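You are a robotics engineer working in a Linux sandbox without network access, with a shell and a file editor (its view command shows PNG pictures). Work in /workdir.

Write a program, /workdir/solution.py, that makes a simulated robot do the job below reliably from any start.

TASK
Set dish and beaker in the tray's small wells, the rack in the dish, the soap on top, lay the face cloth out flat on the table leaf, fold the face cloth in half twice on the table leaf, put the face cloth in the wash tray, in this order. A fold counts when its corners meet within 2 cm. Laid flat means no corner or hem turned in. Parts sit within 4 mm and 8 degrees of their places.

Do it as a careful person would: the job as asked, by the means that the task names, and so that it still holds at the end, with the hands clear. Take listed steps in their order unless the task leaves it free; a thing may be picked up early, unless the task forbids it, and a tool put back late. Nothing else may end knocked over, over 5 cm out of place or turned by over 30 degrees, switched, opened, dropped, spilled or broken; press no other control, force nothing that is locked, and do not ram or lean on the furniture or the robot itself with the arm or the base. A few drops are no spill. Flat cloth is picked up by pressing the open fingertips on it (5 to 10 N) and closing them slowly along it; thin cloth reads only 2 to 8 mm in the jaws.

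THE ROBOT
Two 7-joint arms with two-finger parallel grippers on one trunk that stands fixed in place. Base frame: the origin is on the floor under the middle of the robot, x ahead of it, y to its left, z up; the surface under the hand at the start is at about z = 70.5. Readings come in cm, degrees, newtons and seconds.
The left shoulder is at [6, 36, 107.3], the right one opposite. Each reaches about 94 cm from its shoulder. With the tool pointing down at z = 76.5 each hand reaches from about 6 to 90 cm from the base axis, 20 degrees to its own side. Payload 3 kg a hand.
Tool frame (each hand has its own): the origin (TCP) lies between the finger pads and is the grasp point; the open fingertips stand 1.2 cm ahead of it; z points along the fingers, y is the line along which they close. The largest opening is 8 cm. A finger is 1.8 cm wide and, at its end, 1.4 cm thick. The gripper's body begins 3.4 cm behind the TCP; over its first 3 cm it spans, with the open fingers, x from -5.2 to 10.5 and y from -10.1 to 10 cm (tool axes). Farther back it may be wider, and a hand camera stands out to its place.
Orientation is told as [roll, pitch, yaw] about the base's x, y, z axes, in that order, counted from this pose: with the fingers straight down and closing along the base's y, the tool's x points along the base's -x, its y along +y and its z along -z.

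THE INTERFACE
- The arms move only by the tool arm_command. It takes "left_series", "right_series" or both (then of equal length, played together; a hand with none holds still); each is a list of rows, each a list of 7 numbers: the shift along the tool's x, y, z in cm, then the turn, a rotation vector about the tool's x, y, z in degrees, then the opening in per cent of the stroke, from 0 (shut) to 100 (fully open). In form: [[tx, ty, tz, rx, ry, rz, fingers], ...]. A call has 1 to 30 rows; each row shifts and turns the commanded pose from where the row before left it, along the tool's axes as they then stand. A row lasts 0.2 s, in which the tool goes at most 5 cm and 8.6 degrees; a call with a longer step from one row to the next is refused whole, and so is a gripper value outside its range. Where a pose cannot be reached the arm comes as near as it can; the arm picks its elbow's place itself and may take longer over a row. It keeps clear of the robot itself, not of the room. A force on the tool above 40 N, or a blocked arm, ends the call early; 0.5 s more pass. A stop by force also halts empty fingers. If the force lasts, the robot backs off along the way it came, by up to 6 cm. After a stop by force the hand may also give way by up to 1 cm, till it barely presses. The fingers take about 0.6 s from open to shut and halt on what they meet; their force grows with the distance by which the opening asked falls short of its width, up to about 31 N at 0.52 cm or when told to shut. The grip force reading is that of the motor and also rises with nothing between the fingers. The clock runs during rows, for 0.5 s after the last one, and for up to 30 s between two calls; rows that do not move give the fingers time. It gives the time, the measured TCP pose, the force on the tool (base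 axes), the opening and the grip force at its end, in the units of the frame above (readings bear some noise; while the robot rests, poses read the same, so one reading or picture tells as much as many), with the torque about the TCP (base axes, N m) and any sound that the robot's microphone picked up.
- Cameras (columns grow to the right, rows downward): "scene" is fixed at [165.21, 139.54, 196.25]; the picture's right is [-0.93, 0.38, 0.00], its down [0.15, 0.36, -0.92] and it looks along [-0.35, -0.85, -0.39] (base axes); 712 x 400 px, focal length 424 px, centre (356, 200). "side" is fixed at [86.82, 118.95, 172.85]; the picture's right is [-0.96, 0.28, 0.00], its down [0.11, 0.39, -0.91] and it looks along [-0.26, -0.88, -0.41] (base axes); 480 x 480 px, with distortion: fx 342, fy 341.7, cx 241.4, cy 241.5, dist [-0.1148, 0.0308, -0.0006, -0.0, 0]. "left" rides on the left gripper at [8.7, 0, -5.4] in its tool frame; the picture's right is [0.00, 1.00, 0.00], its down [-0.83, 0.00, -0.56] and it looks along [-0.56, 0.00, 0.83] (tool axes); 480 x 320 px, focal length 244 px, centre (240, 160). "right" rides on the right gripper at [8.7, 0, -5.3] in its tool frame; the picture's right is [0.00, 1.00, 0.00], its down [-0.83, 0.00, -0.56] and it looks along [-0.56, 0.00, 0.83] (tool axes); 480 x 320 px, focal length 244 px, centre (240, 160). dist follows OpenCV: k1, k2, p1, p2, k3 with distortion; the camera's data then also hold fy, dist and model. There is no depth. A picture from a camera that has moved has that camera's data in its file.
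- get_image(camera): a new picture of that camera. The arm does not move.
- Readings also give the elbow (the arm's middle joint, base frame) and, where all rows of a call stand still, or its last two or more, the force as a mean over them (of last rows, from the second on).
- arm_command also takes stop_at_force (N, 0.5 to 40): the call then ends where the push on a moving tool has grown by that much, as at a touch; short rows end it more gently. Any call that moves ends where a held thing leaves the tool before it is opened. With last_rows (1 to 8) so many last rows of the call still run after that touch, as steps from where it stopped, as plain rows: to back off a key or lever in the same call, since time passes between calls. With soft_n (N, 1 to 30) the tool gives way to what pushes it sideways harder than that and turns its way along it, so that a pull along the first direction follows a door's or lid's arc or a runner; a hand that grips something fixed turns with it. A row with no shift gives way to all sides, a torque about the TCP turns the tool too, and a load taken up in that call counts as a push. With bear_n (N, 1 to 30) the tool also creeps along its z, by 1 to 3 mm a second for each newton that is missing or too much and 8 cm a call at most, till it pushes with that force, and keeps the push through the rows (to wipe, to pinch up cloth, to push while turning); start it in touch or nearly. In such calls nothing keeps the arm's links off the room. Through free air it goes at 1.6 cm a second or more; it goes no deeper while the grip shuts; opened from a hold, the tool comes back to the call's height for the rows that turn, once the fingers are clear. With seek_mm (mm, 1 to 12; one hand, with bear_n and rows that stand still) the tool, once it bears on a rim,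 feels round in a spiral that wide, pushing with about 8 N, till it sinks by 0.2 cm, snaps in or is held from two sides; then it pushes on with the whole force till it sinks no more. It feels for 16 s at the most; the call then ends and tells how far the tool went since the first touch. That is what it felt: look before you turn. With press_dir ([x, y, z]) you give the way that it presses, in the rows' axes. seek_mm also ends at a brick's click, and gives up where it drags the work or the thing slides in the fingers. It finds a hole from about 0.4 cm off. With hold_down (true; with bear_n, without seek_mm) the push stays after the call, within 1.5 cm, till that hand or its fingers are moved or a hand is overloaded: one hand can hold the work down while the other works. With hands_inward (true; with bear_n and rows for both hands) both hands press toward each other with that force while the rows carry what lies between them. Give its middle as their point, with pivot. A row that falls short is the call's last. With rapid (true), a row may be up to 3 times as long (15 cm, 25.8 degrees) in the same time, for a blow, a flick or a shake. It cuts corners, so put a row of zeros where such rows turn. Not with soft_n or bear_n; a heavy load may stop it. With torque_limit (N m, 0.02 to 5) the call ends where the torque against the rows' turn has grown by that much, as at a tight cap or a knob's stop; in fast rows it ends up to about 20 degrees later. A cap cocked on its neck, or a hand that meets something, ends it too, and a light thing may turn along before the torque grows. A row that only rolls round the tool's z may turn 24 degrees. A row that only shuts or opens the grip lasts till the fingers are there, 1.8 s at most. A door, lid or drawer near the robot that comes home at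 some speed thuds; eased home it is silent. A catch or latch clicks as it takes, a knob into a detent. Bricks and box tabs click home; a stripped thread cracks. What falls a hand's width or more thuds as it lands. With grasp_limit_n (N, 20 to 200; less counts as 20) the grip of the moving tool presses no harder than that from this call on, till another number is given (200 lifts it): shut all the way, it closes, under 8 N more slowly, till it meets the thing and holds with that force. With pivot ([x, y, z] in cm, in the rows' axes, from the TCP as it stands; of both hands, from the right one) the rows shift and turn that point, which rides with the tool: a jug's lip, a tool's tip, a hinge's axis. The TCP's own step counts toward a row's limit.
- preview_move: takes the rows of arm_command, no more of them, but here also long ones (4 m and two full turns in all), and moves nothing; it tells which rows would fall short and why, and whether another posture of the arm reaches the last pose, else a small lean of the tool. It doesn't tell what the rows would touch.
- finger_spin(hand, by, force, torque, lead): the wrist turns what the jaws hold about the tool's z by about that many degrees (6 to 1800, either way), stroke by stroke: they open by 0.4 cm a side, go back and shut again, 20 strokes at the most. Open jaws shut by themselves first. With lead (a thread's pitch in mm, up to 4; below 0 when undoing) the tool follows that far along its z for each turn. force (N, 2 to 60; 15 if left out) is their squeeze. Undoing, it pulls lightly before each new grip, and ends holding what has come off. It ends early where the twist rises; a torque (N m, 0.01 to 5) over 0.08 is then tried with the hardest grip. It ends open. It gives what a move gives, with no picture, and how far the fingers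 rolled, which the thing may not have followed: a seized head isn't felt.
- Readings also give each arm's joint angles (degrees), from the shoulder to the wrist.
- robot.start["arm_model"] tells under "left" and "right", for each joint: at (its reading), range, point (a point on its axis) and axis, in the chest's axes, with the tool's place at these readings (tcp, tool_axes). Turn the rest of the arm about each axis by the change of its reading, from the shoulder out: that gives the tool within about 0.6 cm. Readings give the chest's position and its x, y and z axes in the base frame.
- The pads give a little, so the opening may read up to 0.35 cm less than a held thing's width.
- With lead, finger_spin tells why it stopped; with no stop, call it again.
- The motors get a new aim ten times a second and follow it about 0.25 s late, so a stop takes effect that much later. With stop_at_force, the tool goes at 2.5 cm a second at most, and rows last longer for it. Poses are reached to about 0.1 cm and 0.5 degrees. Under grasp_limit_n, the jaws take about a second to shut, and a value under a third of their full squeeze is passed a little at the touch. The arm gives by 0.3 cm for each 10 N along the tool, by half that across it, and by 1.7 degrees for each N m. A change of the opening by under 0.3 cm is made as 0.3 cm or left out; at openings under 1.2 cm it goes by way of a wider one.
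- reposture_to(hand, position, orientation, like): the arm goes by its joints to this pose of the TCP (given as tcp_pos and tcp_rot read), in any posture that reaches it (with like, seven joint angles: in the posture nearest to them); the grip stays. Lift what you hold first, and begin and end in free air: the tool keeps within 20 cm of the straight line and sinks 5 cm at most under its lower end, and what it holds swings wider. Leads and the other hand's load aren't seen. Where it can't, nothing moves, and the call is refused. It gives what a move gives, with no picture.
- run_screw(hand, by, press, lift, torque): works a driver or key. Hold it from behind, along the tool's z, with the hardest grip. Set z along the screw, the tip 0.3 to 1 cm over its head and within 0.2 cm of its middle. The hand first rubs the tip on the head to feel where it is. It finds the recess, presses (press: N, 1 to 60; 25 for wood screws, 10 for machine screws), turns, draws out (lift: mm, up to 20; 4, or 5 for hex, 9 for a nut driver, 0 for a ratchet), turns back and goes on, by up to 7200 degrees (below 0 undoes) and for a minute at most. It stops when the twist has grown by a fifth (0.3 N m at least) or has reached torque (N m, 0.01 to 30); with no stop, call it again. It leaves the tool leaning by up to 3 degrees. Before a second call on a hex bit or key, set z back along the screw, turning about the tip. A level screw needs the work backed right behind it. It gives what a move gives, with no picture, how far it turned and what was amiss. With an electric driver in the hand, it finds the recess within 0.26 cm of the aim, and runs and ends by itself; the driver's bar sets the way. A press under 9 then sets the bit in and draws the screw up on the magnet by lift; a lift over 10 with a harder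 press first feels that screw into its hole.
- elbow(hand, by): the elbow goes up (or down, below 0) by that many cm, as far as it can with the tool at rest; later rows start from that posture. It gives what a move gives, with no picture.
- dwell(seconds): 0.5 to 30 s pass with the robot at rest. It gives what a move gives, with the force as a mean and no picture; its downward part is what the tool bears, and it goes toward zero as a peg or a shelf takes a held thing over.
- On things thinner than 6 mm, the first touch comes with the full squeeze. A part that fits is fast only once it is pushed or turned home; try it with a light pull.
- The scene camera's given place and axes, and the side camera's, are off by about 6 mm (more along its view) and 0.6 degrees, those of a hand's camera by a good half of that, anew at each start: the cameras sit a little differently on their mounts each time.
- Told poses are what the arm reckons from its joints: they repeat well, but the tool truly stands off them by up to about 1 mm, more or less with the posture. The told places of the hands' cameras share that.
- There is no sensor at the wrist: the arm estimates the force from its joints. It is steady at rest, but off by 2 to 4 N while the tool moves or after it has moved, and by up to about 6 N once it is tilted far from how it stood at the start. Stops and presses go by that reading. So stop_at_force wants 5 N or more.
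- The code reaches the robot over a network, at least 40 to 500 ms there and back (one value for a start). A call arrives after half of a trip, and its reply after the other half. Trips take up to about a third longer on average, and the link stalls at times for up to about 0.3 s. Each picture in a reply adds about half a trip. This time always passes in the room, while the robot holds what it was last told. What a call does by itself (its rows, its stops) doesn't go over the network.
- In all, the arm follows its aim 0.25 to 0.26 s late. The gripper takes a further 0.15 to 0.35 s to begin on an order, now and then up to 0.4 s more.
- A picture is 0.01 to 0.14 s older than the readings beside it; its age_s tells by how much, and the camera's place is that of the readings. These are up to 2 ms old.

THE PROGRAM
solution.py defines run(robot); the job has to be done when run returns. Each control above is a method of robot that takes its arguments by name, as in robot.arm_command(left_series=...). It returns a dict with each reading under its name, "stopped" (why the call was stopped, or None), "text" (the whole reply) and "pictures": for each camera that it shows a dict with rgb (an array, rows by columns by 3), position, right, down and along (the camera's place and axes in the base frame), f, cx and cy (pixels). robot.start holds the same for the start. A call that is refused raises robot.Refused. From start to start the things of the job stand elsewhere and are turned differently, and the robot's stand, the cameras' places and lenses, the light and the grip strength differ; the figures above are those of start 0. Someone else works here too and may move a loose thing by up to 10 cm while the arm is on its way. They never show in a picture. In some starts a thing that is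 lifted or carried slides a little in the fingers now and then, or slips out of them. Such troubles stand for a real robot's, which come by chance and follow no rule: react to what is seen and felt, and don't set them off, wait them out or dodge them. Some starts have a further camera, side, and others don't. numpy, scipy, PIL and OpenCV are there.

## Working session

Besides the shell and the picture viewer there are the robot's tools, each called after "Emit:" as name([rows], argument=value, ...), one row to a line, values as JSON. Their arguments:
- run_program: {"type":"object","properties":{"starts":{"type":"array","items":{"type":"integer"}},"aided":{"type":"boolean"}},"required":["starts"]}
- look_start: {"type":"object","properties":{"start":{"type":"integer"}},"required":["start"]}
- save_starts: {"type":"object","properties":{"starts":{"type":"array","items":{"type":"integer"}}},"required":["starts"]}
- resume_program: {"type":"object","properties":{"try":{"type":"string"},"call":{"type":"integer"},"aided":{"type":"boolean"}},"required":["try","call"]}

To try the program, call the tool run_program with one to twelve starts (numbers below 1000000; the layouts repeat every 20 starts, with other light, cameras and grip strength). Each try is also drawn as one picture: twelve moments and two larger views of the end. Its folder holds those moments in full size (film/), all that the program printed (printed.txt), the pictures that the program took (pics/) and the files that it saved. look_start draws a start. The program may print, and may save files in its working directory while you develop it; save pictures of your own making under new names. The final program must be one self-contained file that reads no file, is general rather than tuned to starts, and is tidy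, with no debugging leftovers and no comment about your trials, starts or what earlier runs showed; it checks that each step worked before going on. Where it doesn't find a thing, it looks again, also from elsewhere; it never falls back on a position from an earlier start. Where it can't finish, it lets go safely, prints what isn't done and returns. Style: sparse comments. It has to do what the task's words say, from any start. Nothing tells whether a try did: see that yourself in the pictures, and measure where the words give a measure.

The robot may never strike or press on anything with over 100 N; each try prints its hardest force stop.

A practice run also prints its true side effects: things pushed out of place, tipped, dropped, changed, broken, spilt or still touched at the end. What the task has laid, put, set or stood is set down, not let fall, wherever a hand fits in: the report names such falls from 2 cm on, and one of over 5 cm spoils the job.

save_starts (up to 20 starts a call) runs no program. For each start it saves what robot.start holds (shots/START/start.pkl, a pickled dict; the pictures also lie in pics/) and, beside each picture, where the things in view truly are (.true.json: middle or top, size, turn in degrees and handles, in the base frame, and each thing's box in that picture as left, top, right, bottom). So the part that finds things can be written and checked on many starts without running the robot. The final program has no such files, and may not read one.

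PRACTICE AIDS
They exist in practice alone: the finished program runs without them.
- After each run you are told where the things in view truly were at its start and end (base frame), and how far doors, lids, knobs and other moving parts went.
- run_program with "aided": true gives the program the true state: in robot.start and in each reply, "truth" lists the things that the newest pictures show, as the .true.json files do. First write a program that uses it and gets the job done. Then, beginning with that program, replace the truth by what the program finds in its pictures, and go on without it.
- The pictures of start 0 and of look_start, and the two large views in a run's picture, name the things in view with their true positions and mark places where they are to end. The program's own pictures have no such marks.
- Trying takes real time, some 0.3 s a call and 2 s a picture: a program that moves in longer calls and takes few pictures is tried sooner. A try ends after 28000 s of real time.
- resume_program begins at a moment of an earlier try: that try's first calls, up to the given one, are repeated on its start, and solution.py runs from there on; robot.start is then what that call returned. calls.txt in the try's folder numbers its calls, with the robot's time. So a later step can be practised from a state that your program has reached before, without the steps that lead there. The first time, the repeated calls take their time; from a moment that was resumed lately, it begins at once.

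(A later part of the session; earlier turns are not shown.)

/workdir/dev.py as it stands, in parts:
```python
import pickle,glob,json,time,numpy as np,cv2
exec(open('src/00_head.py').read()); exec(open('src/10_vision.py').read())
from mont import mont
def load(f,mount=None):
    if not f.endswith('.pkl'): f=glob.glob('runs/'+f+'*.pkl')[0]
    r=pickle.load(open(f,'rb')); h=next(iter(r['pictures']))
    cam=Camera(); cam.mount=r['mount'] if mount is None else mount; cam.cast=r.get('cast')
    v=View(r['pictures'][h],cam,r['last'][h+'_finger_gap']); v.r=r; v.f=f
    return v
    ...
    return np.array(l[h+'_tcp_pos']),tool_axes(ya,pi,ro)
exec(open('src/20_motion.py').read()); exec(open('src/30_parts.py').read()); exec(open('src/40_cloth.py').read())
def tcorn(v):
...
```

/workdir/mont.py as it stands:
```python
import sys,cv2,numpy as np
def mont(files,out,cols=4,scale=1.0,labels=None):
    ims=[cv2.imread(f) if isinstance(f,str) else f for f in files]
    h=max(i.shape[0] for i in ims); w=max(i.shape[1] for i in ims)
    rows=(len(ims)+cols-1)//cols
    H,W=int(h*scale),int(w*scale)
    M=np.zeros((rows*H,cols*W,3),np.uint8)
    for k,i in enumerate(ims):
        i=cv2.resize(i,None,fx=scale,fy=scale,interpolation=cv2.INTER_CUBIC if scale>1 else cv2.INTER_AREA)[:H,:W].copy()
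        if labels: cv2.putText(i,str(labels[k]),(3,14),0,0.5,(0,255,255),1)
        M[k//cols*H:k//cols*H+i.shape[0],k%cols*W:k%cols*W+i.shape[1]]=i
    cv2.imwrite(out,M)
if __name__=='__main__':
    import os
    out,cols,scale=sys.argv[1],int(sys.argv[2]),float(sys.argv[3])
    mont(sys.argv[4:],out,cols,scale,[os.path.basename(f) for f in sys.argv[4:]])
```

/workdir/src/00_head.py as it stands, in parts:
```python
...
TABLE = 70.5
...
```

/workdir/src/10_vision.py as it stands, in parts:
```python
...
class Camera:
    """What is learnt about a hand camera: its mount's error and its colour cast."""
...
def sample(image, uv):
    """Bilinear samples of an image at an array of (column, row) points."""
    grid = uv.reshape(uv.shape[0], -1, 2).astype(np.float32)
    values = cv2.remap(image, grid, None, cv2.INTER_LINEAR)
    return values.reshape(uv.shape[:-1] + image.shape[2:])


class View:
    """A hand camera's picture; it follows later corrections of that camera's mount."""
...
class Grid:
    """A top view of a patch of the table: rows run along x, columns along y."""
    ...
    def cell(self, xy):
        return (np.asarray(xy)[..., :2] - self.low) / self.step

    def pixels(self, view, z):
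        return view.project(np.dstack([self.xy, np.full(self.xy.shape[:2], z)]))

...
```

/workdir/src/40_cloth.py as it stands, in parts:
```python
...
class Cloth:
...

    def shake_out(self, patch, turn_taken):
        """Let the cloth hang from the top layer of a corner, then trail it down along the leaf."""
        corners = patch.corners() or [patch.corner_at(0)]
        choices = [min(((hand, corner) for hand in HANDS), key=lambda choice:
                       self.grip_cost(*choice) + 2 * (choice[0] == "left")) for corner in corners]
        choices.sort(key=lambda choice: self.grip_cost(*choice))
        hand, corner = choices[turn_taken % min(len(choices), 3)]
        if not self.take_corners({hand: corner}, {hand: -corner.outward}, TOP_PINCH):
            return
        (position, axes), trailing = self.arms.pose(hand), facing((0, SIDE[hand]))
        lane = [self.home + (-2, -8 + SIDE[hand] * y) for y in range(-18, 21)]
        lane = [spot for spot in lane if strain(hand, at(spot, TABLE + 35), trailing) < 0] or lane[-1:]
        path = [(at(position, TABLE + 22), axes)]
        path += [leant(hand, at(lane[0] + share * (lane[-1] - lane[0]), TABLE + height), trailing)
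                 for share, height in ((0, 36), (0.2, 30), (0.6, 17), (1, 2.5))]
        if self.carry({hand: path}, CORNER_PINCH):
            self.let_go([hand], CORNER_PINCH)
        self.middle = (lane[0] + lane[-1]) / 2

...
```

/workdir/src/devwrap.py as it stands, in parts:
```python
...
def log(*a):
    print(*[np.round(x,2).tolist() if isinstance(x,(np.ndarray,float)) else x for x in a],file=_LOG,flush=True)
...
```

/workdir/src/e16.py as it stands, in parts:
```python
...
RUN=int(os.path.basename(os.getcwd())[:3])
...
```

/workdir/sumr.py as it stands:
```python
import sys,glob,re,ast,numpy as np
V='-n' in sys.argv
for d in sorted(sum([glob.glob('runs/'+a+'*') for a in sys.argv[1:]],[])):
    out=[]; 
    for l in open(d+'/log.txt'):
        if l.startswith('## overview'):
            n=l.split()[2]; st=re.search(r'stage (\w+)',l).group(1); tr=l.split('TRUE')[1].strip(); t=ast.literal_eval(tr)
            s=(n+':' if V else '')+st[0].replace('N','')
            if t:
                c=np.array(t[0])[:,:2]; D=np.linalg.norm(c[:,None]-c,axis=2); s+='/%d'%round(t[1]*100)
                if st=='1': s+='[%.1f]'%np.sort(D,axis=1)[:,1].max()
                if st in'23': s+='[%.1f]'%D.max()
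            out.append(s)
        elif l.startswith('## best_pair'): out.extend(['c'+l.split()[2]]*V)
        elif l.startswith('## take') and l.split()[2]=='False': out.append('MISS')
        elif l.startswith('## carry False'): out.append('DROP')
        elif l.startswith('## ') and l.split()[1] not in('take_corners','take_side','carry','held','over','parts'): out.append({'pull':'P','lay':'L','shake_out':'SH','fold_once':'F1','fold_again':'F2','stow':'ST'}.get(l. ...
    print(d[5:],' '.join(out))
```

```bash
cd /workdir
cat > f1r.py <<'E'
import sys,glob,re,ast,numpy as np
R=[]
for d in sorted(sum([glob.glob('runs/'+a+'*') for a in sys.argv[1:]],[])):
    L=open(d+'/log.txt').readlines()
    for i,l in enumerate(L):
        if l.startswith('## fold_once True'):
            j=max(k for k in range(i) if L[k].startswith('## overview')); c0=np.array(ast.literal_eval(L[j].split('TRUE')[1].strip())[0])
            quad=np.array(ast.literal_eval(re.search(r'area \d+ (\[\[.*?\]\])',L[j]).group(1)))
            m=c0.mean(0); idx=sorted(range(4),key=lambda k:(np.degrees(np.arctan2(*(c0[k]-m)[1::-1]))-90)%360); z=c0[idx,2]-70.8; c0=c0[idx,:2]
            gs=[k for k in range(j,i) if 'pinch-grip' in L[k]]; g=gs[-1]; H=np.array([ast.literal_eval(x) for x in re.findall(r"\('[lr]', (\[.*?\])",L[g])])[:,:2]
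            G=[float(x) for x in re.findall(r"\], ([\d.]+)\)",L[g])]
            held=np.array(ast.literal_eval([L[k] for k in range(j,i) if L[k].startswith('## held')][0][8:])[0])[idx]
            E=np.array(ast.literal_eval([L[k] for k in range(j,i) if L[k].startswith('## carry')][0][14:]))[:,:2]
            k=min(k for k in range(i,len(L)) if L[k].startswith('## overview')); c1=np.array(ast.literal_eval(L[k].split('TRUE')[1].strip())[0])[idx]
            u=(c0[2]+c0[3]-c0[0]-c0[1]); u/=np.linalg.norm(u); B=np.array([u,[-u[1],u[0]]]).T
            sw=int(np.linalg.norm(c0[2]-c0[3])<np.linalg.norm(c0[0]-c0[1]))
            R.append(dict(n=d[5:].replace('start',''),sw=sw,c=idx[3]%2,gc=(H-c0[:1:-1])@B,en=(E-c0[:2])@B,res=(c1[:1:-1,:2]-c1[:2,:2])@B,G=G,hc=(held[:1:-1,:2]-H)@B,qe=(quad-c0)@B,z=c1[:1:-1,2]-70.8,ang=np.degrees(np.arctan2(u[1],u[0])),sides=np.linalg.norm(c0-np.roll(c0,-1,0),axis=1)))
r=lambda a:str(np.round(a,1).tolist()).replace(' ','')
if __name__=='__main__':
  for q in sorted(R,key=lambda q:(q['sw'],q['c'],q['n'])): print(q['n'],'sw',q['sw'],'c',q['c'],'a%.0f'%q['ang'],r(q['sides']),'gc',r(q['gc'].ravel()),'en',r(q['en'].ravel()),'res',r(q['res'].ravel()),'k',r(q['res'][:,0]-q['en'][:,0]-q['gc'][:,0]),'G',q['G'])
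E
python3 f1r.py 027 039; grep -n "def fold_once" -A32 src/old40_027.txt | head -60
```

```text
027_24 sw 0 c 0 a0 [29.0,29.2,29.9,29.4] gc [-3.0,-1.7,-3.2,1.8] en [4.8,-1.7,4.9,0.6] res [0.1,-0.5,1.0,-1.0] k [-1.7,-0.7] G [0.68, 0.45]
039_26 sw 0 c 0 a-0 [29.1,29.1,29.8,29.5] gc [-3.1,-1.6,-3.1,1.6] en [4.2,-1.6,3.9,0.7] res [-0.6,-0.3,0.5,-0.7] k [-1.7,-0.3] G [0.6, 0.42]
039_26 sw 0 c 0 a0 [29.1,29.5,29.8,29.6] gc [-3.0,-1.7,-3.0,1.6] en [4.3,-1.7,4.3,0.6] res [-0.0,-0.5,1.0,-0.7] k [-1.3,-0.3] G [0.38, 0.64]
039_27 sw 0 c 0 a-3 [28.8,29.5,29.9,29.5] gc [-3.2,-1.7,-3.2,1.9] en [4.3,-1.7,4.3,0.6] res [-0.4,-0.3,0.4,-1.1] k [-1.5,-0.7] G [0.77, 0.51]
039_27 sw 0 c 0 a-0 [28.7,29.4,29.8,29.2] gc [-3.1,-1.7,-3.1,1.8] en [4.2,-2.0,4.4,0.4] res [-0.3,-0.4,0.5,-1.2] k [-1.4,-0.8] G [0.7, 0.66]
039_27 sw 0 c 0 a-1 [28.8,29.8,29.9,29.2] gc [-3.1,-1.7,-3.2,1.7] en [3.9,-1.9,4.6,0.5] res [0.0,-0.6,0.6,-1.2] k [-0.8,-0.8] G [0.82, 0.5]
039_29 sw 0 c 0 a1 [29.2,29.4,29.9,29.4] gc [-3.2,-1.7,-3.2,1.7] en [4.0,-1.7,3.8,0.9] res [-0.4,-0.5,0.5,-0.7] k [-1.2,-0.2] G [0.7, 0.73]
039_32 sw 0 c 0 a0 [29.0,29.3,29.7,29.5] gc [-3.1,-1.5,-3.2,1.4] en [4.3,-1.6,4.1,0.5] res [-0.3,-0.4,0.2,-0.7] k [-1.5,-0.7] G [0.66, 0.45]
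039_34 sw 0 c 0 a-0 [28.7,29.5,29.9,29.3] gc [-3.1,-1.7,-3.1,1.7] en [4.3,-1.8,4.3,0.4] res [-0.2,-0.2,0.7,-1.1] k [-1.5,-0.5] G [0.45, 0.45]
039_34 sw 0 c 0 a-1 [28.9,29.5,30.0,29.2] gc [-3.3,-1.7,-3.2,1.8] en [4.0,-1.7,4.4,0.5] res [0.0,-0.4,0.6,-1.2] k [-0.8,-0.6] G [0.42, 0.45]
039_35 sw 0 c 0 a-1 [28.8,29.5,29.9,29.3] gc [-3.1,-1.9,-3.0,1.8] en [4.3,-1.8,4.6,0.7] res [-0.5,-0.5,0.5,-1.0] k [-1.7,-1.0] G [0.43, 0.43]
039_44 sw 0 c 0 a1 [28.8,29.2,29.9,29.6] gc [-3.1,-2.0,-3.2,1.4] en [4.4,-2.0,3.9,0.3] res [-1.2,-0.6,0.4,-1.0] k [-2.5,-0.4] G [0.54, 0.43]
039_44 sw 0 c 0 a-1 [28.8,29.6,29.8,29.0] gc [-3.0,-1.8,-3.2,1.5] en [3.5,-1.8,4.2,0.5] res [-0.2,-0.3,-0.1,-0.7] k [-0.7,-1.1] G [0.68, 0.41]
039_53 sw 0 c 0 a-1 [28.7,29.6,29.8,29.3] gc [-3.0,-1.7,-3.2,1.4] en [4.1,-1.9,4.3,0.2] res [-0.1,-0.5,0.5,-1.3] k [-1.2,-0.6] G [0.44, 0.65]
027_21 sw 0 c 1 a-1 [29.0,29.4,30.0,29.3] gc [-3.3,-1.6,-3.1,1.9] en [4.8,-1.3,4.9,1.1] res [0.2,-0.1,0.5,-0.6] k [-1.3,-1.2] G [0.39, 0.43]
027_21 sw 0 c 1 a1 [29.1,29.3,29.9,29.8] gc [-3.3,-1.6,-3.2,1.9] en [4.9,-1.4,5.0,1.2] res [-0.5,-0.4,0.9,-0.7] k [-2.1,-0.9] G [0.39, 0.46]
027_22 sw 0 c 1 a1 [28.9,29.2,30.0,29.5] gc [-3.3,-1.8,-3.0,1.8] en [4.8,-1.3,5.0,1.1] res [0.2,0.3,1.0,-0.5] k [-1.3,-1.0] G [0.42, 0.7]
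039_31 sw 0 c 1 a0 [28.9,29.6,29.9,29.1] gc [-2.9,-1.9,-3.3,1.6] en [4.1,-1.9,4.3,0.5] res [0.1,-0.5,0.4,-1.0] k [-1.1,-0.6] G [0.43, 0.38]
039_32 sw 0 c 1 a0 [28.7,29.7,29.9,29.1] gc [-3.1,-1.6,-3.2,1.5] en [3.7,-1.7,4.3,-0.0] res [-0.3,-0.7,0.4,-1.3] k [-0.9,-0.7] G [0.57, 0.53]
039_36 sw 0 c 1 a0 [29.3,29.3,29.9,29.4] gc [-3.5,-1.5,-3.2,1.8] en [3.9,-1.7,3.8,1.0] res [-1.7,-0.6,-0.1,-1.0] k [-2.1,-0.7] G [0.41, 0.64]
039_36 sw 0 c 1 a-0 [29.2,29.6,29.8,29.3] gc [-3.2,-1.6,-3.4,1.9] en [3.9,-2.2,4.0,0.6] res [-1.6,-0.9,-0.4,-1.3] k [-2.3,-1.0] G [0.46, 0.46]
039_37 sw 0 c 1 a-2 [29.1,29.6,29.8,29.0] gc [-3.2,-1.7,-3.1,1.6] en [4.0,-2.4,4.6,0.4] res [-1.0,-0.8,0.6,-1.2] k [-1.8,-0.8] G [0.4, 0.42]
039_38 sw 0 c 1 a-0 [28.7,29.0,29.6,29.6] gc [-3.1,-1.7,-3.0,1.4] en [4.6,-1.9,4.0,0.0] res [-1.7,-0.9,0.1,-1.4] k [-3.2,-0.9] G [0.48, 0.45]
027_23 sw 1 c 0 a-0 [30.0,29.9,28.6,29.3] gc [-2.9,-1.8,-3.1,1.6] en [4.1,-2.6,4.3,2.3] res [0.2,-0.4,0.3,0.1] k [-1.0,-0.9] G [0.42, 0.42]
027_28 sw 1 c 0 a-1 [29.9,29.2,28.8,29.9] gc [-3.2,-1.6,-3.1,1.7] en [4.2,-2.4,4.2,1.9] res [-0.2,-0.8,0.4,-0.4] k [-1.1,-0.6] G [0.41, 0.48]
027_30 sw 1 c 0 a1 [29.7,29.4,28.6,29.6] gc [-2.9,-1.6,-3.1,1.6] en [4.2,-2.4,4.1,1.7] res [-0.0,-0.5,0.2,-0.2] k [-1.2,-0.8] G [0.48, 0.64]
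027_33 sw 1 c 0 a-2 [29.9,29.2,28.8,29.5] gc [-3.1,-1.7,-3.4,1.6] en [3.9,-2.3,3.9,1.9] res [-0.3,-0.6,-0.1,-0.2] k [-1.0,-0.6] G [0.41, 0.41]
039_27 sw 1 c 0 a-1 [29.8,29.1,28.9,29.5] gc [-3.0,-1.7,-3.2,1.9] en [4.7,-2.7,4.1,1.7] res [-0.4,-1.1,0.0,-0.7] k [-2.0,-0.9] G [0.75, 0.69]
039_31 sw 1 c 0 a0 [29.8,29.5,28.7,29.1] gc [-3.0,-2.1,-3.4,1.7] en [4.2,-2.9,4.2,1.8] res [-0.5,-0.9,0.2,-0.6] k [-1.7,-0.6] G [0.41, 0.41]
039_35 sw 1 c 0 a-0 [29.8,29.2,28.8,29.4] gc [-3.2,-1.7,-3.1,1.8] en [4.4,-2.6,4.3,1.9] res [-0.5,-0.9,0.3,-0.5] k [-1.7,-0.9] G [0.47, 0.47]
039_35 sw 1 c 0 a0 [29.7,29.4,28.9,29.1] gc [-3.1,-1.9,-3.2,1.8] en [4.0,-2.6,4.2,1.8] res [-0.0,-0.6,0.1,-0.4] k [-0.9,-1.0] G [0.4, 0.4]
039_38 sw 1 c 0 a-0 [29.9,29.6,28.9,29.4] gc [-2.9,-1.9,-3.2,1.7] en [4.2,-2.9,4.2,1.6] res [-0.6,-1.0,0.3,-0.6] k [-1.9,-0.7] G [0.45, 0.65]
039_44 sw 1 c 0 a0 [29.8,29.2,28.5,29.7] gc [-3.0,-1.6,-3.1,1.6] en [4.5,-2.9,4.0,1.5] res [0.1,-1.1,0.8,-0.7] k [-1.4,-0.1] G [0.43, 0.45]
039_53 sw 1 c 0 a-1 [29.8,29.6,29.2,29.0] gc [-3.0,-1.6,-3.1,1.8] en [3.8,-2.3,4.4,1.5] res [-0.9,-0.7,0.2,-0.5] k [-1.8,-1.0] G [0.51, 0.51]
027_20 sw 1 c 1 a-0 [29.7,29.1,29.0,29.4] gc [-3.1,-1.7,-3.0,1.5] en [3.9,-2.3,4.4,1.5] res [-0.4,-0.3,-0.1,-0.3] k [-1.2,-1.5] G [0.48, 0.44]
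027_25 sw 1 c 1 a-0 [29.8,29.1,29.0,29.4] gc [-3.2,-1.6,-3.1,1.9] en [4.0,-2.3,4.1,2.0] res [-0.4,-0.4,-0.3,-0.3] k [-1.3,-1.3] G [0.46, 0.48]
027_39 sw 1 c 1 a-1 [29.7,29.1,28.8,29.6] gc [-3.2,-1.6,-2.9,2.0] en [3.9,-2.4,4.3,1.9] res [-0.8,-0.8,0.1,-0.6] k [-1.4,-1.2] G [0.45, 0.42]
039_26 sw 1 c 1 a-1 [29.8,29.1,28.9,29.4] gc [-3.2,-1.8,-3.0,1.9] en [4.2,-2.7,4.3,1.6] res [-0.8,-1.1,0.0,-0.6] k [-1.9,-1.3] G [0.46, 0.62]
039_27 sw 1 c 1 a0 [29.9,29.3,28.9,29.2] gc [-3.3,-1.8,-3.3,1.9] en [4.2,-2.7,4.2,1.8] res [-0.7,-0.6,-0.0,-0.5] k [-1.6,-1.0] G [0.82, 0.82]
039_29 sw 1 c 1 a-1 [29.8,29.3,29.0,29.4] gc [-3.2,-1.9,-3.1,1.7] en [4.3,-3.0,4.2,1.3] res [-1.3,-1.1,0.3,-1.0] k [-2.3,-0.7] G [0.7, 0.46]
039_31 sw 1 c 1 a0 [29.8,29.3,29.1,29.1] gc [-3.1,-1.7,-2.9,1.8] en [3.9,-2.6,4.4,1.5] res [-1.1,-0.8,0.3,-0.7] k [-1.9,-1.2] G [0.43, 0.41]
039_31 sw 1 c 1 a-1 [29.6,29.0,28.7,29.3] gc [-3.1,-1.8,-3.0,1.6] en [4.4,-3.1,4.3,0.9] res [-1.6,-1.2,0.4,-1.0] k [-2.9,-0.9] G [0.46, 0.41]
039_32 sw 1 c 1 a-1 [29.8,29.3,29.0,29.3] gc [-2.9,-1.7,-3.1,1.7] en [4.1,-2.6,4.3,1.3] res [-0.7,-0.9,0.2,-0.8] k [-1.9,-1.0] G [0.56, 0.43]
039_35 sw 1 c 1 a-0 [29.7,29.3,28.9,29.1] gc [-3.1,-1.8,-2.9,1.8] en [4.1,-2.6,4.6,1.6] res [-0.7,-0.5,-0.1,-0.5] k [-1.7,-1.8] G [0.43, 0.4]
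039_36 sw 1 c 1 a-0 [29.9,29.0,28.8,29.6] gc [-3.3,-1.7,-3.2,2.0] en [4.5,-2.8,4.1,1.7] res [-1.5,-1.5,0.2,-1.0] k [-2.7,-0.7] G [0.48, 0.64]
039_36 sw 1 c 1 a1 [30.0,29.5,28.9,29.4] gc [-3.3,-1.7,-3.1,1.9] en [4.0,-2.9,4.3,1.7] res [-0.8,-1.0,0.5,-0.5] k [-1.4,-0.7] G [0.48, 0.48]
039_36 sw 1 c 1 a1 [29.9,29.3,28.9,29.3] gc [-3.2,-1.5,-3.1,2.0] en [4.3,-2.7,4.4,1.6] res [-1.5,-1.2,0.4,-0.6] k [-2.5,-0.9] G [0.46, 0.46]
039_37 sw 1 c 1 a-0 [29.8,29.1,29.1,29.2] gc [-3.4,-1.8,-3.0,2.0] en [3.9,-2.8,4.2,1.6] res [-1.1,-1.1,0.4,-0.9] k [-1.6,-0.8] G [0.44, 0.44]
039_37 sw 1 c 1 a0 [29.8,29.3,28.8,29.3] gc [-3.2,-1.6,-3.0,1.5] en [4.3,-2.8,4.5,1.3] res [-1.2,-1.1,0.3,-0.7] k [-2.3,-1.2] G [0.48, 0.42]
039_38 sw 1 c 1 a0 [29.8,29.3,28.9,29.2] gc [-3.2,-1.8,-3.1,1.7] en [4.1,-2.6,4.2,1.6] res [-0.7,-0.6,0.1,-0.5] k [-1.6,-1.0] G [0.68, 0.61]
367:    def fold_once(self, patch):
368-        """Bring the far corners over to the near ones."""
369-        arms = self.arms
370-        quad = patch.quad()[0]
371-        ahead, left = unit(quad[2] + quad[3] - quad[0] - quad[1]), unit(quad[0] + quad[3] - quad[1] - quad[2])
372-        far = {hand: Corner(tip, unit(ahead + SIDE[hand] * left), 90, 0, 0) for hand, tip in zip(HANDS, quad[:1:-1])}
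373-
374-        def hem_grip(hand, corner):
375-            return at(corner.tip - 1.7 * ahead - 1.6 * SIDE[hand] * left, TOUCH), facing(SIDE[hand] * left)
376-
377-        if not self.take_corners(far, {hand: -ahead for hand in HANDS}, hem_grip):
378-            return False
379-        held = {hand: arms.pose(hand) for hand in HANDS}
380-        aside = (quad[:2].mean(axis=0) - (held["left"][0] + held["right"][0])[:2] / 2) @ left - 0.4
381-        paths = {}
382-        for (hand, (position, axes)), near in zip(held.items(), quad):
383-            end = position[:2] + ((near - position[:2]) @ ahead + 4.4) * ahead + aside * left
384-            paths[hand] = [(point, axes) for point in arch(position, at(end, TOUCH + 2.6), 10.5)]
385-        if not self.carry(paths, CORNER_PINCH):
386-            return False
387-        self.let_go(HANDS, CORNER_PINCH)
388-        self.middle = quad.mean(axis=0) - 6 * ahead
389-        return True
390-
391-    def take_side(self, hand, quad, pinch):
392-        """Pinch the middle of the left side, after a close look at it."""
393-        middle, outward = (quad[0] + quad[3]) / 2, across(unit(quad[3] + quad[2] - quad[0] - quad[1]))
394-        axes = facing(across(outward))
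395-        if not self.hover({hand: (at(middle - pinch.inset * outward, TOUCH + 2), axes)}, pinch):
396-            return False
397-        patch = self.close_up(hand, middle, pinch.layers)
398-        offsets = patch.points - middle
399-        beyond = (offsets @ outward)[(abs(offsets @ across(outward)) < 2.5) & (abs(offsets @ outward) < 3)]
```

```bash
cd /workdir; python3 sumr.py 039_start29 039_start44 039_start31 -n | cut -c1-1500; cat lm.py
```

```text
039_start29 n36:/36 c0.1 L n40:0/97 F1 n46:1/52[1.7] spoil n48:1/52[1.7] c1.0 SH n51:/45 c3.0 P n54:/44 c2.4 L n58:/49 c0.4 L n62:/50 c1.2 MISS L n66:/50 c0.6 L n70:/50 c0.8 SH n73:/47 c3.2 P n76:/47 c4.8 P n79:/47 c4.9 MISS SH n82:/48 c3.4 P n85:/56 c0.2 L n89:0/99 F1 n95:1/52[0.9] F2 n100:2/27[1.3] ST n103:3/26[1.4]
039_start31 n30:/34 c2.9 P n33:/49 c0.7 L n37:0/97 F1 n43:1/51[1.4] F2 n48:2/28[0.9] ST n51:3/25[1.0] spoil n53:3/25[1.0] c96.2 SH n56:/59 c3.0 P n59:/48 c3.7 P n62:/47 c3.9 L n66:/61 c4.1 SH n69:/54 c2.3 P n72:/55 c1.9 L n76:/81 c1.4 L n80:/82 c1.0 L n84:/81 c1.5 L n88:/80 c2.4 DROP L n92:/70 c3.4 MISS L n96:/70 c1.4 MISS L n100:/70 c0.1 MISS L n104:/75 c0.3 L n108:0/97 F1 n114:1/52[1.0] MISS F2 n117:1/51[1.0] MISS F2 n120:1/51[0.9] F2 n125:/36 n127:/36 c3.3 MISS P n130:/36 c3.6 P n133:/35 c3.5 SH n136:/44 c3.5 P n139:/44 c3.8 P n142:/44 c4.2 L n146:/43 c2.4 DROP SH n151:/25 cinf SH n154:/59 c2.5 DROP P n157:/59 c2.7 L n161:/81 c0.8 L n165:0/96 F1 n171:1/52[2.0] MISS F2 n174:1/51[1.8] F2 n179:/37 n181:/37 c2.2 P n184:/36 c3.1 P n187:/36 c4.3 L n191:/64 c0.0 L n195:0/98 F1 n201:1/51[1.1] F2 n206:2/26[1.5] ST n209:3/26[1.6]
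039_start44 n27:/27 c6.0 P n30:/39 c3.5 P n33:/45 c0.9 MISS L n37:/44 c0.7 L n41:0/98 F1 n47:1/52[1.3] F2 n52:/26 n54:/26 c4.7 SH n57:/49 c4.4 SH n60:/49 c3.7 SH n63:/48 c0.7 L n67:/47 c3.4 P n72:/47 c4.5 P n75:/47 c4.5 SH n78:/42 c5.2 P n81:/43 c5.1 SH n84:/51 c2.8 P n87:/50 c3.3 P n90:/50 c3.2 L n94:/84 c0.5 L n98:0/97 F1 n104:1/51[0.7] F2 n109:/24 n111:/24 cinf SH n114:/27 c6.7 SH n117:/38 c1.2 MISS L n121:/38 c2.1 P n124:/42 c0.9 MISS L n128:/42 c0.6 SH n131:/21 c10.9 P n134:/22 c8.4 P n137:/22 c7.6 L n141:/22 c6.2 SH n144:/32 c5.1 P n147:/36 c4.1 P n150:/43 c1.0 L n154:/93 c0.0 L n158:0/96 F1 n164:1/51[1.1] MISS F2 n167:1/51[1.2] F2 n172:/27 n174:/27 cinf SH n177:/23 cinf P n180:/28 c3.3 P n183:/28 c3.6 DROP L n187:/28 c2.7 P n190:/32 c2.3 L n196:/26 c3.9 SH n199:/23 c3.8 P n202:/29 c3.7 P n205:/30 c3.8 L n209:/31 c1.9 P n212:/49 c0.0 SH n215:/40 c3.3 SH n218:/34 c4.6 P n221:/37 c2.8 L n225:/78 c2.3 L n229:/78 c2.2 L n233:/79 c2.6 L n237:/77 c1.6 L n241:/75 c3.5 L n245:/94 c2.0 L n249:/94 c2.8 L n253:/93 c3.1 L n257:/90 c2.7 L
import sys,pickle,glob,os,cv2,numpy as np
from mont import mont
out,cols,scale=sys.argv[1],int(sys.argv[2]),float(sys.argv[3])
ims=[];lab=[]
for f in sys.argv[4:]:
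    r=pickle.load(open(f,'rb')); p=next(iter(r['pictures'].values()))
    im=p['rgb'][...,::-1].copy()
    im=np.clip(im*(110/max(40,np.percentile(im,70))),0,255).astype(np.uint8)
    for t in r.get('truth',[]):
        if t['name']=='face cloth':
            for k,c in enumerate(t['own_corners']):
                d=np.array(c)-p['position']; z=d@p['along']
                if z>0:
                    u=(int(p['cx']+p['f']*(d@p['right'])/z),int(p['cy']+p['f']*(d@p['down'])/z))
                    cv2.circle(im,u,5,(0,0,255),1); cv2.putText(im,str(k),(u[0]+5,u[1]-5),0,0.4,(0,0,255),1)
    ims.append(im); lab.append(os.path.basename(os.path.dirname(f))[4:]+' '+os.path.basename(f)[:-4])
mont(ims,out,cols,scale,lab)
```

```bash
cd /workdir; cat > pv.py <<'E'
# top views of overviews with the chosen grips: pv.py out RUN:n ...
import sys,pickle,glob,re,ast,numpy as np,cv2
src=''.join(open('src/'+f).read() for f in('00_head.py','10_vision.py','20_motion.py','30_parts.py','40_cloth.py')); exec(src)
from mont import mont
ims=[];lab=[]
for a in sys.argv[2:]:
    run,ns=a.split(':'); L=open(f'runs/{run}/log.txt').readlines()
    for n in map(int,ns.split(',')):
        views=[]
        for k in(n-1,n):
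            r=pickle.load(open(glob.glob(f'runs/{run}/L{k:03d}_*')[0],'rb')); c=Camera(); c.mount[:]=r['mount']; c.cast=r['cast']
            views.append(View(next(iter(r['pictures'].values())),c,8))
        i=[i for i,l in enumerate(L) if l.startswith(f'## overview n{n} ')][0]
        q=np.array(ast.literal_eval(re.search(r'area \d+ (\[\[.*?\]\])',L[i]).group(1))); m=q.mean(0)
        g=Grid(m-24,m+24,0.15); im=sample(views[1].image,g.pixels(views[1],TABLE+.5)); im=np.ascontiguousarray(np.clip(im[...,::-1]*190,0,255).astype(np.uint8))
        P=lambda p:tuple(int(v) for v in g.cell(p)[::-1])
        t=ast.literal_eval(L[i].split('TRUE')[1].strip())
        for k,c in enumerate(t[0] if t else []): cv2.circle(im,P(c),4,(0,0,255),1); cv2.putText(im,'%d %.1f'%(k,c[2]-70.8),P(c),0,0.4,(0,0,255),1)
        act=''
        for l in L[i+1:]:
            if l.startswith('## overview'): break
            if l.startswith('## take_corners'):
                for x,y,gp in re.findall(r"'\((-?[\d.]+),(-?[\d.]+) .*?', ([\d.]+)",l): cv2.drawMarker(im,P((float(x),float(y))),(255,0,0),1,10,2); act+=' '+gp
            if l.split()[0]=='##' and l.split()[1] in('pull','lay','shake_out'): act+=' '+l.split()[1]
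        ims.append(im); lab.append(run[9:]+' n%d'%n+act)
mont(ims,sys.argv[1],5,1.0,lab)
E
python3 pv.py v/a.png 039_start29:51,54,58,62,66,70,73,76,82,85 039_start31:72,76,80,84,88,92,96,100,104,108
```

```text
(no output)
```

View /workdir/v/a.png

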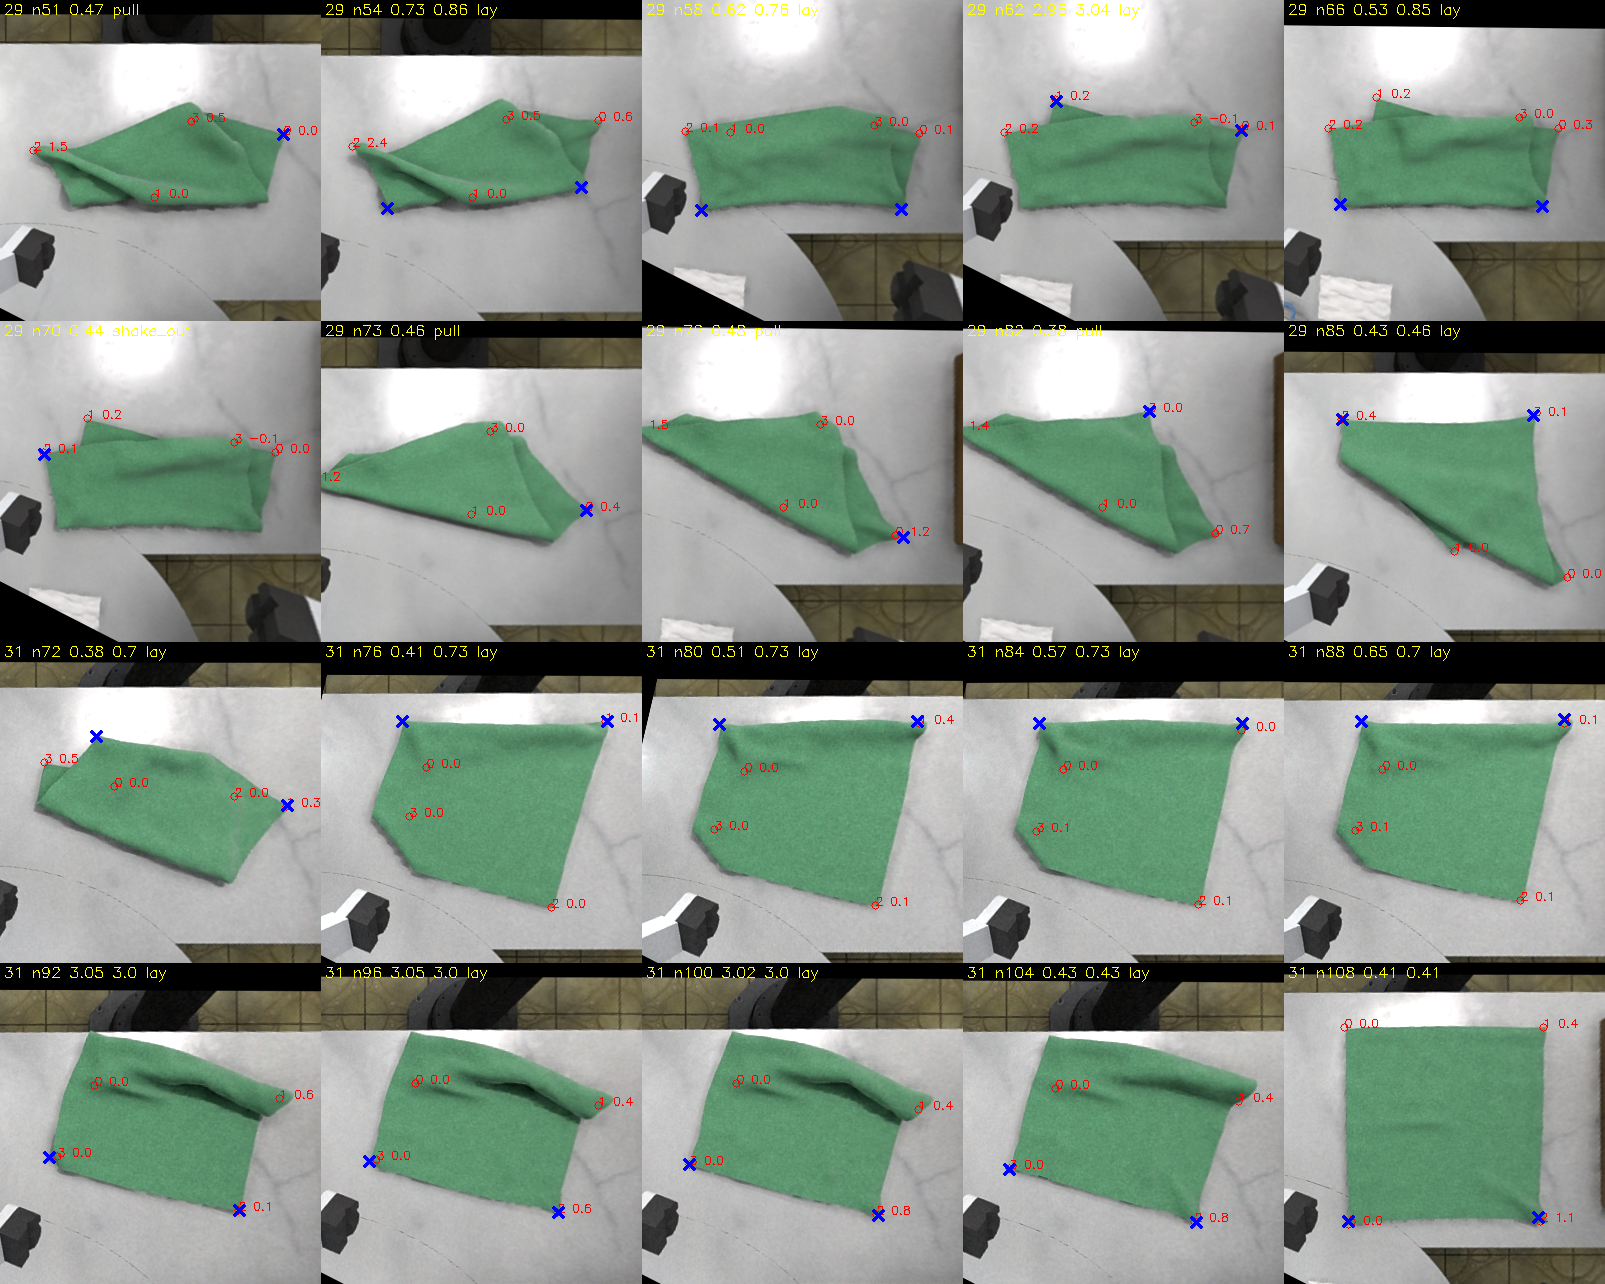

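```bash
cd /workdir; awk '/^## overview n92 /,/^## overview n104 /' runs/039_start31/log.txt | grep -v "^look\|travel" | cut -c1-260; python3 - <<'E'
import glob,re,ast,collections
# all failed takes: reason
for d in sorted(glob.glob('runs/027*')+glob.glob('runs/039*')):
    L=open(d+'/log.txt').readlines()
    for i,l in enumerate(L):
        if l.startswith('## take_corners False'):
            j=max(k for k in range(i) if L[k].startswith('## overview'))
            g=[k for k in range(j,i) if 'pinch-grip' in L[k]]
            act=[x.split()[1] for x in L[i:i+3] if x.startswith('## ') and x.split()[1] in('lay','pull','shake_out','fold_once')][:1]
            if g: print(d[5:],L[j].split()[2],act,[(h,ast.literal_eval(p)[2],ast.literal_eval(r)[:2],gp) for h,p,r,gp in re.findall(r"\('([lr])', (\[.*?\]), (\[.*?\]), \[.*?\], ([\d.]+)\)",L[g[-1]])],len(g),L[g[-1]].split(')')[-1][:50].strip())
            else: print(d[5:],L[j].split()[2],act,'no pinch',L[i-1][:30].strip(), L[i-1].split(')')[-1][:60].strip())
E
```

```text
## overview n92 area 616 [[39.5, -4.2], [30.6, -32.1], [51.5, -38.3], [58.6, -9.7]] [29.3, 21.8, 29.4, 19.8] misfit 1.6 ruck 60.4 stage None TRUE ([[39.4, -30.9, 70.8], [41.3, -3.2, 71.4], [58.2, -9.3, 70.9], [50.1, -36.5, 70.8]], 0.7)
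## best_pair 3.4 {'left': '(58.2,-9.1 a91 f0.0)', 'right': '(50.2,-37.6 a120 f3.0)'} ['(31.5,-32.0 a97 f0.8)', '(50.2,-37.6 a120 f3.0)', '(58.2,-9.1 a91 f0.0)', '(40.4,-2.8 a67 f3.4)']
  t825 pinch-move 4  ('l', [56.45, -10.5, 75.09], [0.2, -0.3, -146.4], [-0.9, -2.1, -2.1], 3.75) ('r', [50.13, -35.29, 75.13], [0.1, -0.1, 123.3], [-0.6, 0.1, 1.5], 3.78) 
  t827 pinch-move 5 {'stop_at_force': 12} ('l', [56.45, -10.48, 72.72], [-0.2, 0.3, -146.4], [1.0, -2.4, -0.9], 3.75) ('r', [50.2, -35.2, 72.61], [-0.3, 0.0, 123.3], [0.0, -0.1, 2.1], 3.78) 
  t828 pinch-grip 4 {'bear_n': 7} ('l', [56.56, -10.59, 72.04], [0.0, 0.3, -146.4], [-1.6, -0.3, 8.5], 3.75) ('r', [50.18, -35.22, 72.31], [-0.3, 0.1, 123.3], [-0.3, 0.4, 1.8], 3.78) 
  t830 pinch-grip 6 {'bear_n': 7} ('l', [56.38, -11.5, 72.04], [0.2, 0.2, -145.9], [0.0, 2.4, 8.9], 1.27) ('r', [50.56, -33.98, 72.0], [-0.2, 0.1, 123.2], [0.0, -3.4, 7.1], 1.24) 
  t837 pinch-grip 3 {'bear_n': 7} ('l', [56.32, -11.66, 72.05], [0.0, 0.0, -145.9], [1.0, -0.5, 6.8], 0.54) ('r', [50.56, -33.93, 72.04], [-0.2, 0.1, 123.3], [0.4, -1.0, 7.1], 0.0) 
  t844 let_go-grip 1  ('l', [56.34, -11.65, 72.18], [-0.2, -0.1, -145.9], [-0.2, -0.3, -0.7], 3.05) ('r', [50.51, -33.89, 72.15], [-0.2, 0.2, 123.3], [1.0, -0.8, 0.3], 3.0) 
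  t846 shift-move 5  ('l', [56.16, -11.54, 78.47], [-0.2, -0.1, -145.9], [0.0, -0.5, -5.3], 3.05) ('r', [50.57, -34.05, 78.79], [-0.2, 0.1, 123.2], [0.7, 0.5, -0.8], 3.0) 
## take_corners False {'left': ('(58.2,-9.1 a91 f0.0)', 3.05), 'right': ('(50.2,-37.6 a120 f3.0)', 3.0)}
## lay None t846
## overview n96 area 613 [[40.0, -3.9], [30.6, -31.9], [51.9, -38.1], [58.7, -10.5]] [29.6, 22.2, 28.4, 19.8] misfit 1.3 ruck 56.7 stage None TRUE ([[39.4, -31.0, 70.8], [42.6, -3.5, 71.2], [58.7, -9.7, 71.4], [50.8, -36.7, 70.8]], 0.7)
## best_pair 1.4 {'left': '(58.7,-9.5 a80 f0.0)', 'right': '(51.0,-37.8 a103 f1.3)'} ['(31.8,-31.9 a102 f0.9)', '(51.0,-37.8 a103 f1.3)', '(58.7,-9.5 a80 f0.0)', '(41.4,-2.5 a64 f3.7)']
  t862 pinch-move 4  ('l', [56.9, -11.0, 75.1], [-0.3, -0.2, -146.3], [0.3, -2.6, -3.8], 3.83) ('r', [50.58, -35.4, 75.15], [-0.1, -0.2, 128.3], [0.3, -0.4, 0.7], 3.81) 
  t864 pinch-move 6 {'stop_at_force': 12} ('l', [56.94, -11.03, 72.7], [0.4, 0.1, -146.3], [-1.1, -2.3, -1.0], 3.83) ('r', [50.51, -35.42, 72.62], [-0.1, -0.2, 128.2], [-0.4, -0.8, 1.3], 3.81) 
  t866 pinch-grip 4 {'bear_n': 7} ('l', [57.03, -11.11, 72.02], [0.5, 0.1, -146.3], [-1.7, 1.3, 7.7], 3.83) ('r', [50.49, -35.41, 72.13], [-0.1, -0.2, 128.2], [-0.1, -0.5, 1.9], 3.81) 
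  t869 pinch-grip 6 {'bear_n': 7} ('l', [56.83, -12.13, 72.02], [0.4, 0.0, -146.4], [1.3, 0.8, 5.9], 1.43) ('r', [50.91, -34.23, 71.99], [-0.1, 0.0, 127.8], [-0.7, -2.2, 8.1], 1.3) 
  t871 pinch-grip 3 {'bear_n': 7} ('l', [56.81, -12.17, 72.11], [0.4, 0.2, -146.4], [-0.8, -0.5, -0.1], 0.49) ('r', [50.96, -34.12, 72.1], [-0.1, 0.2, 127.8], [-0.1, 0.0, 2.8], 0.0) stopped in row 2 (left hand): the held thing left the tool; the commanded pose
  t873 pinch-grip 3 {'bear_n': 7} ('l', [56.86, -12.2, 72.02], [0.7, 0.0, -146.4], [0.3, -0.2, 6.5], 0.43) ('r', [50.96, -34.11, 72.02], [-0.2, 0.2, 127.9], [-0.6, -0.6, 6.4], 0.0) 
  t880 let_go-grip 1  ('l', [56.84, -12.24, 72.17], [0.5, 0.0, -146.4], [0.3, -1.2, -2.4], 3.02) ('r', [50.97, -34.1, 72.15], [-0.1, 0.2, 127.8], [0.3, 0.1, 0.3], 3.0) 
  t882 shift-move 5  ('l', [56.77, -12.19, 78.5], [0.5, 0.0, -146.4], [1.1, -0.5, -3.7], 3.05) ('r', [50.97, -34.16, 78.79], [-0.2, 0.2, 127.8], [0.6, 0.6, -1.0], 3.0) 
## take_corners False {'left': ('(58.7,-9.5 a80 f0.0)', 3.05), 'right': ('(51.0,-37.8 a103 f1.3)', 3.0)}
## lay None t881
## overview n100 area 619 [[40.3, -3.8], [30.5, -31.8], [52.0, -38.3], [59.0, -10.9]] [29.6, 22.4, 28.3, 20.1] misfit 1.5 ruck 54.5 stage None TRUE ([[39.5, -31.0, 70.8], [43.4, -3.7, 71.2], [59.2, -10.1, 71.6], [51.6, -38.1, 70.8]], 0.7)
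## best_pair 0.1 {'left': '(59.3,-9.8 a78 f0.1)', 'right': '(51.7,-38.1 a88 f0.0)'} ['(32.0,-31.9 a103 f0.9)', '(51.7,-38.1 a88 f0.0)', '(59.3,-9.8 a78 f0.1)', '(41.7,-3.4 a59 f4.9)']
  t898 pinch-move 4  ('l', [57.41, -11.31, 75.15], [0.0, 0.1, -148.5], [1.4, -0.5, -3.3], 3.78) ('r', [50.65, -36.07, 75.15], [0.0, 0.0, 117.4], [1.0, -0.1, 1.6], 3.83) 
  t900 pinch-move 6 {'stop_at_force': 12} ('l', [57.38, -11.39, 72.58], [0.0, 0.0, -147.9], [0.4, -1.1, -2.0], 3.78) ('r', [50.57, -36.03, 72.64], [-0.1, -0.1, 117.4], [0.2, -0.1, 1.1], 3.83) 
  t902 pinch-grip 4 {'bear_n': 7} ('l', [57.49, -11.44, 72.03], [0.2, 0.0, -147.9], [-0.7, -0.5, 10.1], 3.78) ('r', [50.54, -36.0, 72.22], [-0.1, 0.0, 117.4], [0.3, -0.1, 1.1], 3.83) 
  t904 pinch-grip 6 {'bear_n': 7} ('l', [57.28, -12.47, 72.03], [0.4, 0.4, -148.2], [1.0, -1.5, 8.0], 1.49) ('r', [50.94, -34.92, 72.01], [0.0, 0.1, 117.3], [-1.1, -1.6, 5.9], 1.24) 
  t911 pinch-grip 3 {'bear_n': 7} ('l', [57.23, -12.51, 72.03], [0.1, 0.4, -148.0], [-2.1, -0.3, 6.1], 0.43) ('r', [50.97, -34.89, 72.04], [0.1, 0.1, 117.4], [-0.7, -1.0, 6.9], 0.0) 
  t918 let_go-grip 1  ('l', [57.25, -12.53, 72.18], [0.2, 0.3, -148.0], [-1.2, -1.5, -1.8], 3.02) ('r', [50.93, -34.9, 72.16], [0.1, 0.1, 117.4], [0.1, -0.3, 0.1], 3.0) 
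  t920 shift-move 5  ('l', [57.07, -12.47, 78.54], [0.2, 0.4, -147.9], [-0.1, -1.8, -1.8], 3.02) ('r', [50.92, -34.95, 78.7], [0.1, 0.1, 117.4], [0.3, 0.7, -2.6], 3.0) 
## take_corners False {'left': ('(59.3,-9.8 a78 f0.1)', 3.02), 'right': ('(51.7,-38.1 a88 f0.0)', 3.0)}
## lay None t920
## overview n104 area 659 [[37.6, -3.1], [31.2, -32.5], [52.0, -38.3], [59.6, -11.0]] [30.1, 21.6, 28.3, 23.3] misfit 1.1 ruck 26.0 stage None TRUE ([[39.9, -31.3, 70.8], [41.9, -3.9, 71.2], [59.9, -10.5, 71.6], [51.9, -38.3, 70.8]], 0.75)
027_start21 n92 ['pull'] [('r', 72.1, [0.1, -0.2], '0.0')] 3 
027_start28 n37 ['lay'] [('l', 72.1, [-0.3, -0.4], '0.26'), ('r', 72.02, [-0.3, 0.1], '0.43')] 3 
039_start27 n149 ['lay'] [('l', 72.0, [0.1, -0.2], '0.46'), ('r', 72.49, [-0.3, 0.2], '0.0')] 3 
039_start29 n62 ['lay'] [('l', 72.02, [-0.1, -0.7], '0.47'), ('r', 72.2, [0.0, -0.7], '0.25')] 3 
039_start29 n79 ['shake_out'] [('r', 72.45, [0.6, 0.0], '0.08')] 3 
039_start31 n92 ['lay'] [('l', 72.05, [0.0, 0.0], '0.54'), ('r', 72.04, [-0.2, 0.1], '0.0')] 3 
039_start31 n96 ['lay'] [('l', 72.02, [0.7, 0.0], '0.43'), ('r', 72.02, [-0.2, 0.2], '0.0')] 4 
039_start31 n100 ['lay'] [('l', 72.03, [0.1, 0.4], '0.43'), ('r', 72.04, [0.1, 0.1], '0.0')] 3 
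039_start31 n127 ['pull'] [('r', 75.26, [-0.5, 0.6], '0.0')] 3 
039_start32 n53 ['shake_out'] [('r', 73.08, [0.3, -0.5], '0.16')] 4 
039_start34 n59 ['lay'] [('l', 72.33, [-0.3, 0.3], '0.0'), ('r', 71.96, [-0.3, -0.2], '0.48')] 3 
039_start34 n66 ['lay'] [('l', 72.09, [-0.5, -0.2], '0.0'), ('r', 72.03, [-0.1, -0.5], '0.45')] 3 
039_start35 n132 ['shake_out'] [('r', 72.43, [-0.1, 0.0], '0.06')] 3 
039_start35 n135 ['shake_out'] [('r', 72.21, [0.7, -0.1], '0.0')] 3 
039_start35 n141 ['lay'] [('l', 72.3, [-0.1, -0.2], '0.0'), ('r', 72.48, [0.2, 0.0], '0.4')] 3 
039_start36 n57 ['lay'] [('l', 72.25, [0.5, -0.1], '0.25'), ('r', 72.28, [-0.5, -0.2], '0.71')] 4 
039_start36 n155 ['lay'] [('l', 72.32, [0.1, -0.7], '0.0'), ('r', 72.26, [0.2, 0.0], '0.53')] 4 
039_start38 n63 ['pull'] [('r', 72.37, [0.4, -0.2], '0.0')] 3 
039_start44 n33 ['lay'] [('l', 72.08, [0.3, -0.6], '0.0'), ('r', 72.04, [-0.4, 0.1], '0.45')] 3 
039_start44 n117 ['lay'] [('l', 72.27, [0.3, 25.1], '0.0'), ('r', 72.02, [0.1, -0.2], '0.38')] 3 
039_start44 n124 ['lay'] [('l', 72.22, [0.9, 15.4], '0.0'), ('r', 72.01, [-0.3, -0.3], '0.38')] 5 
039_start53 n86 ['shake_out'] [('r', 70.33, [0.0, 0.2], '0.0')] 3 
```

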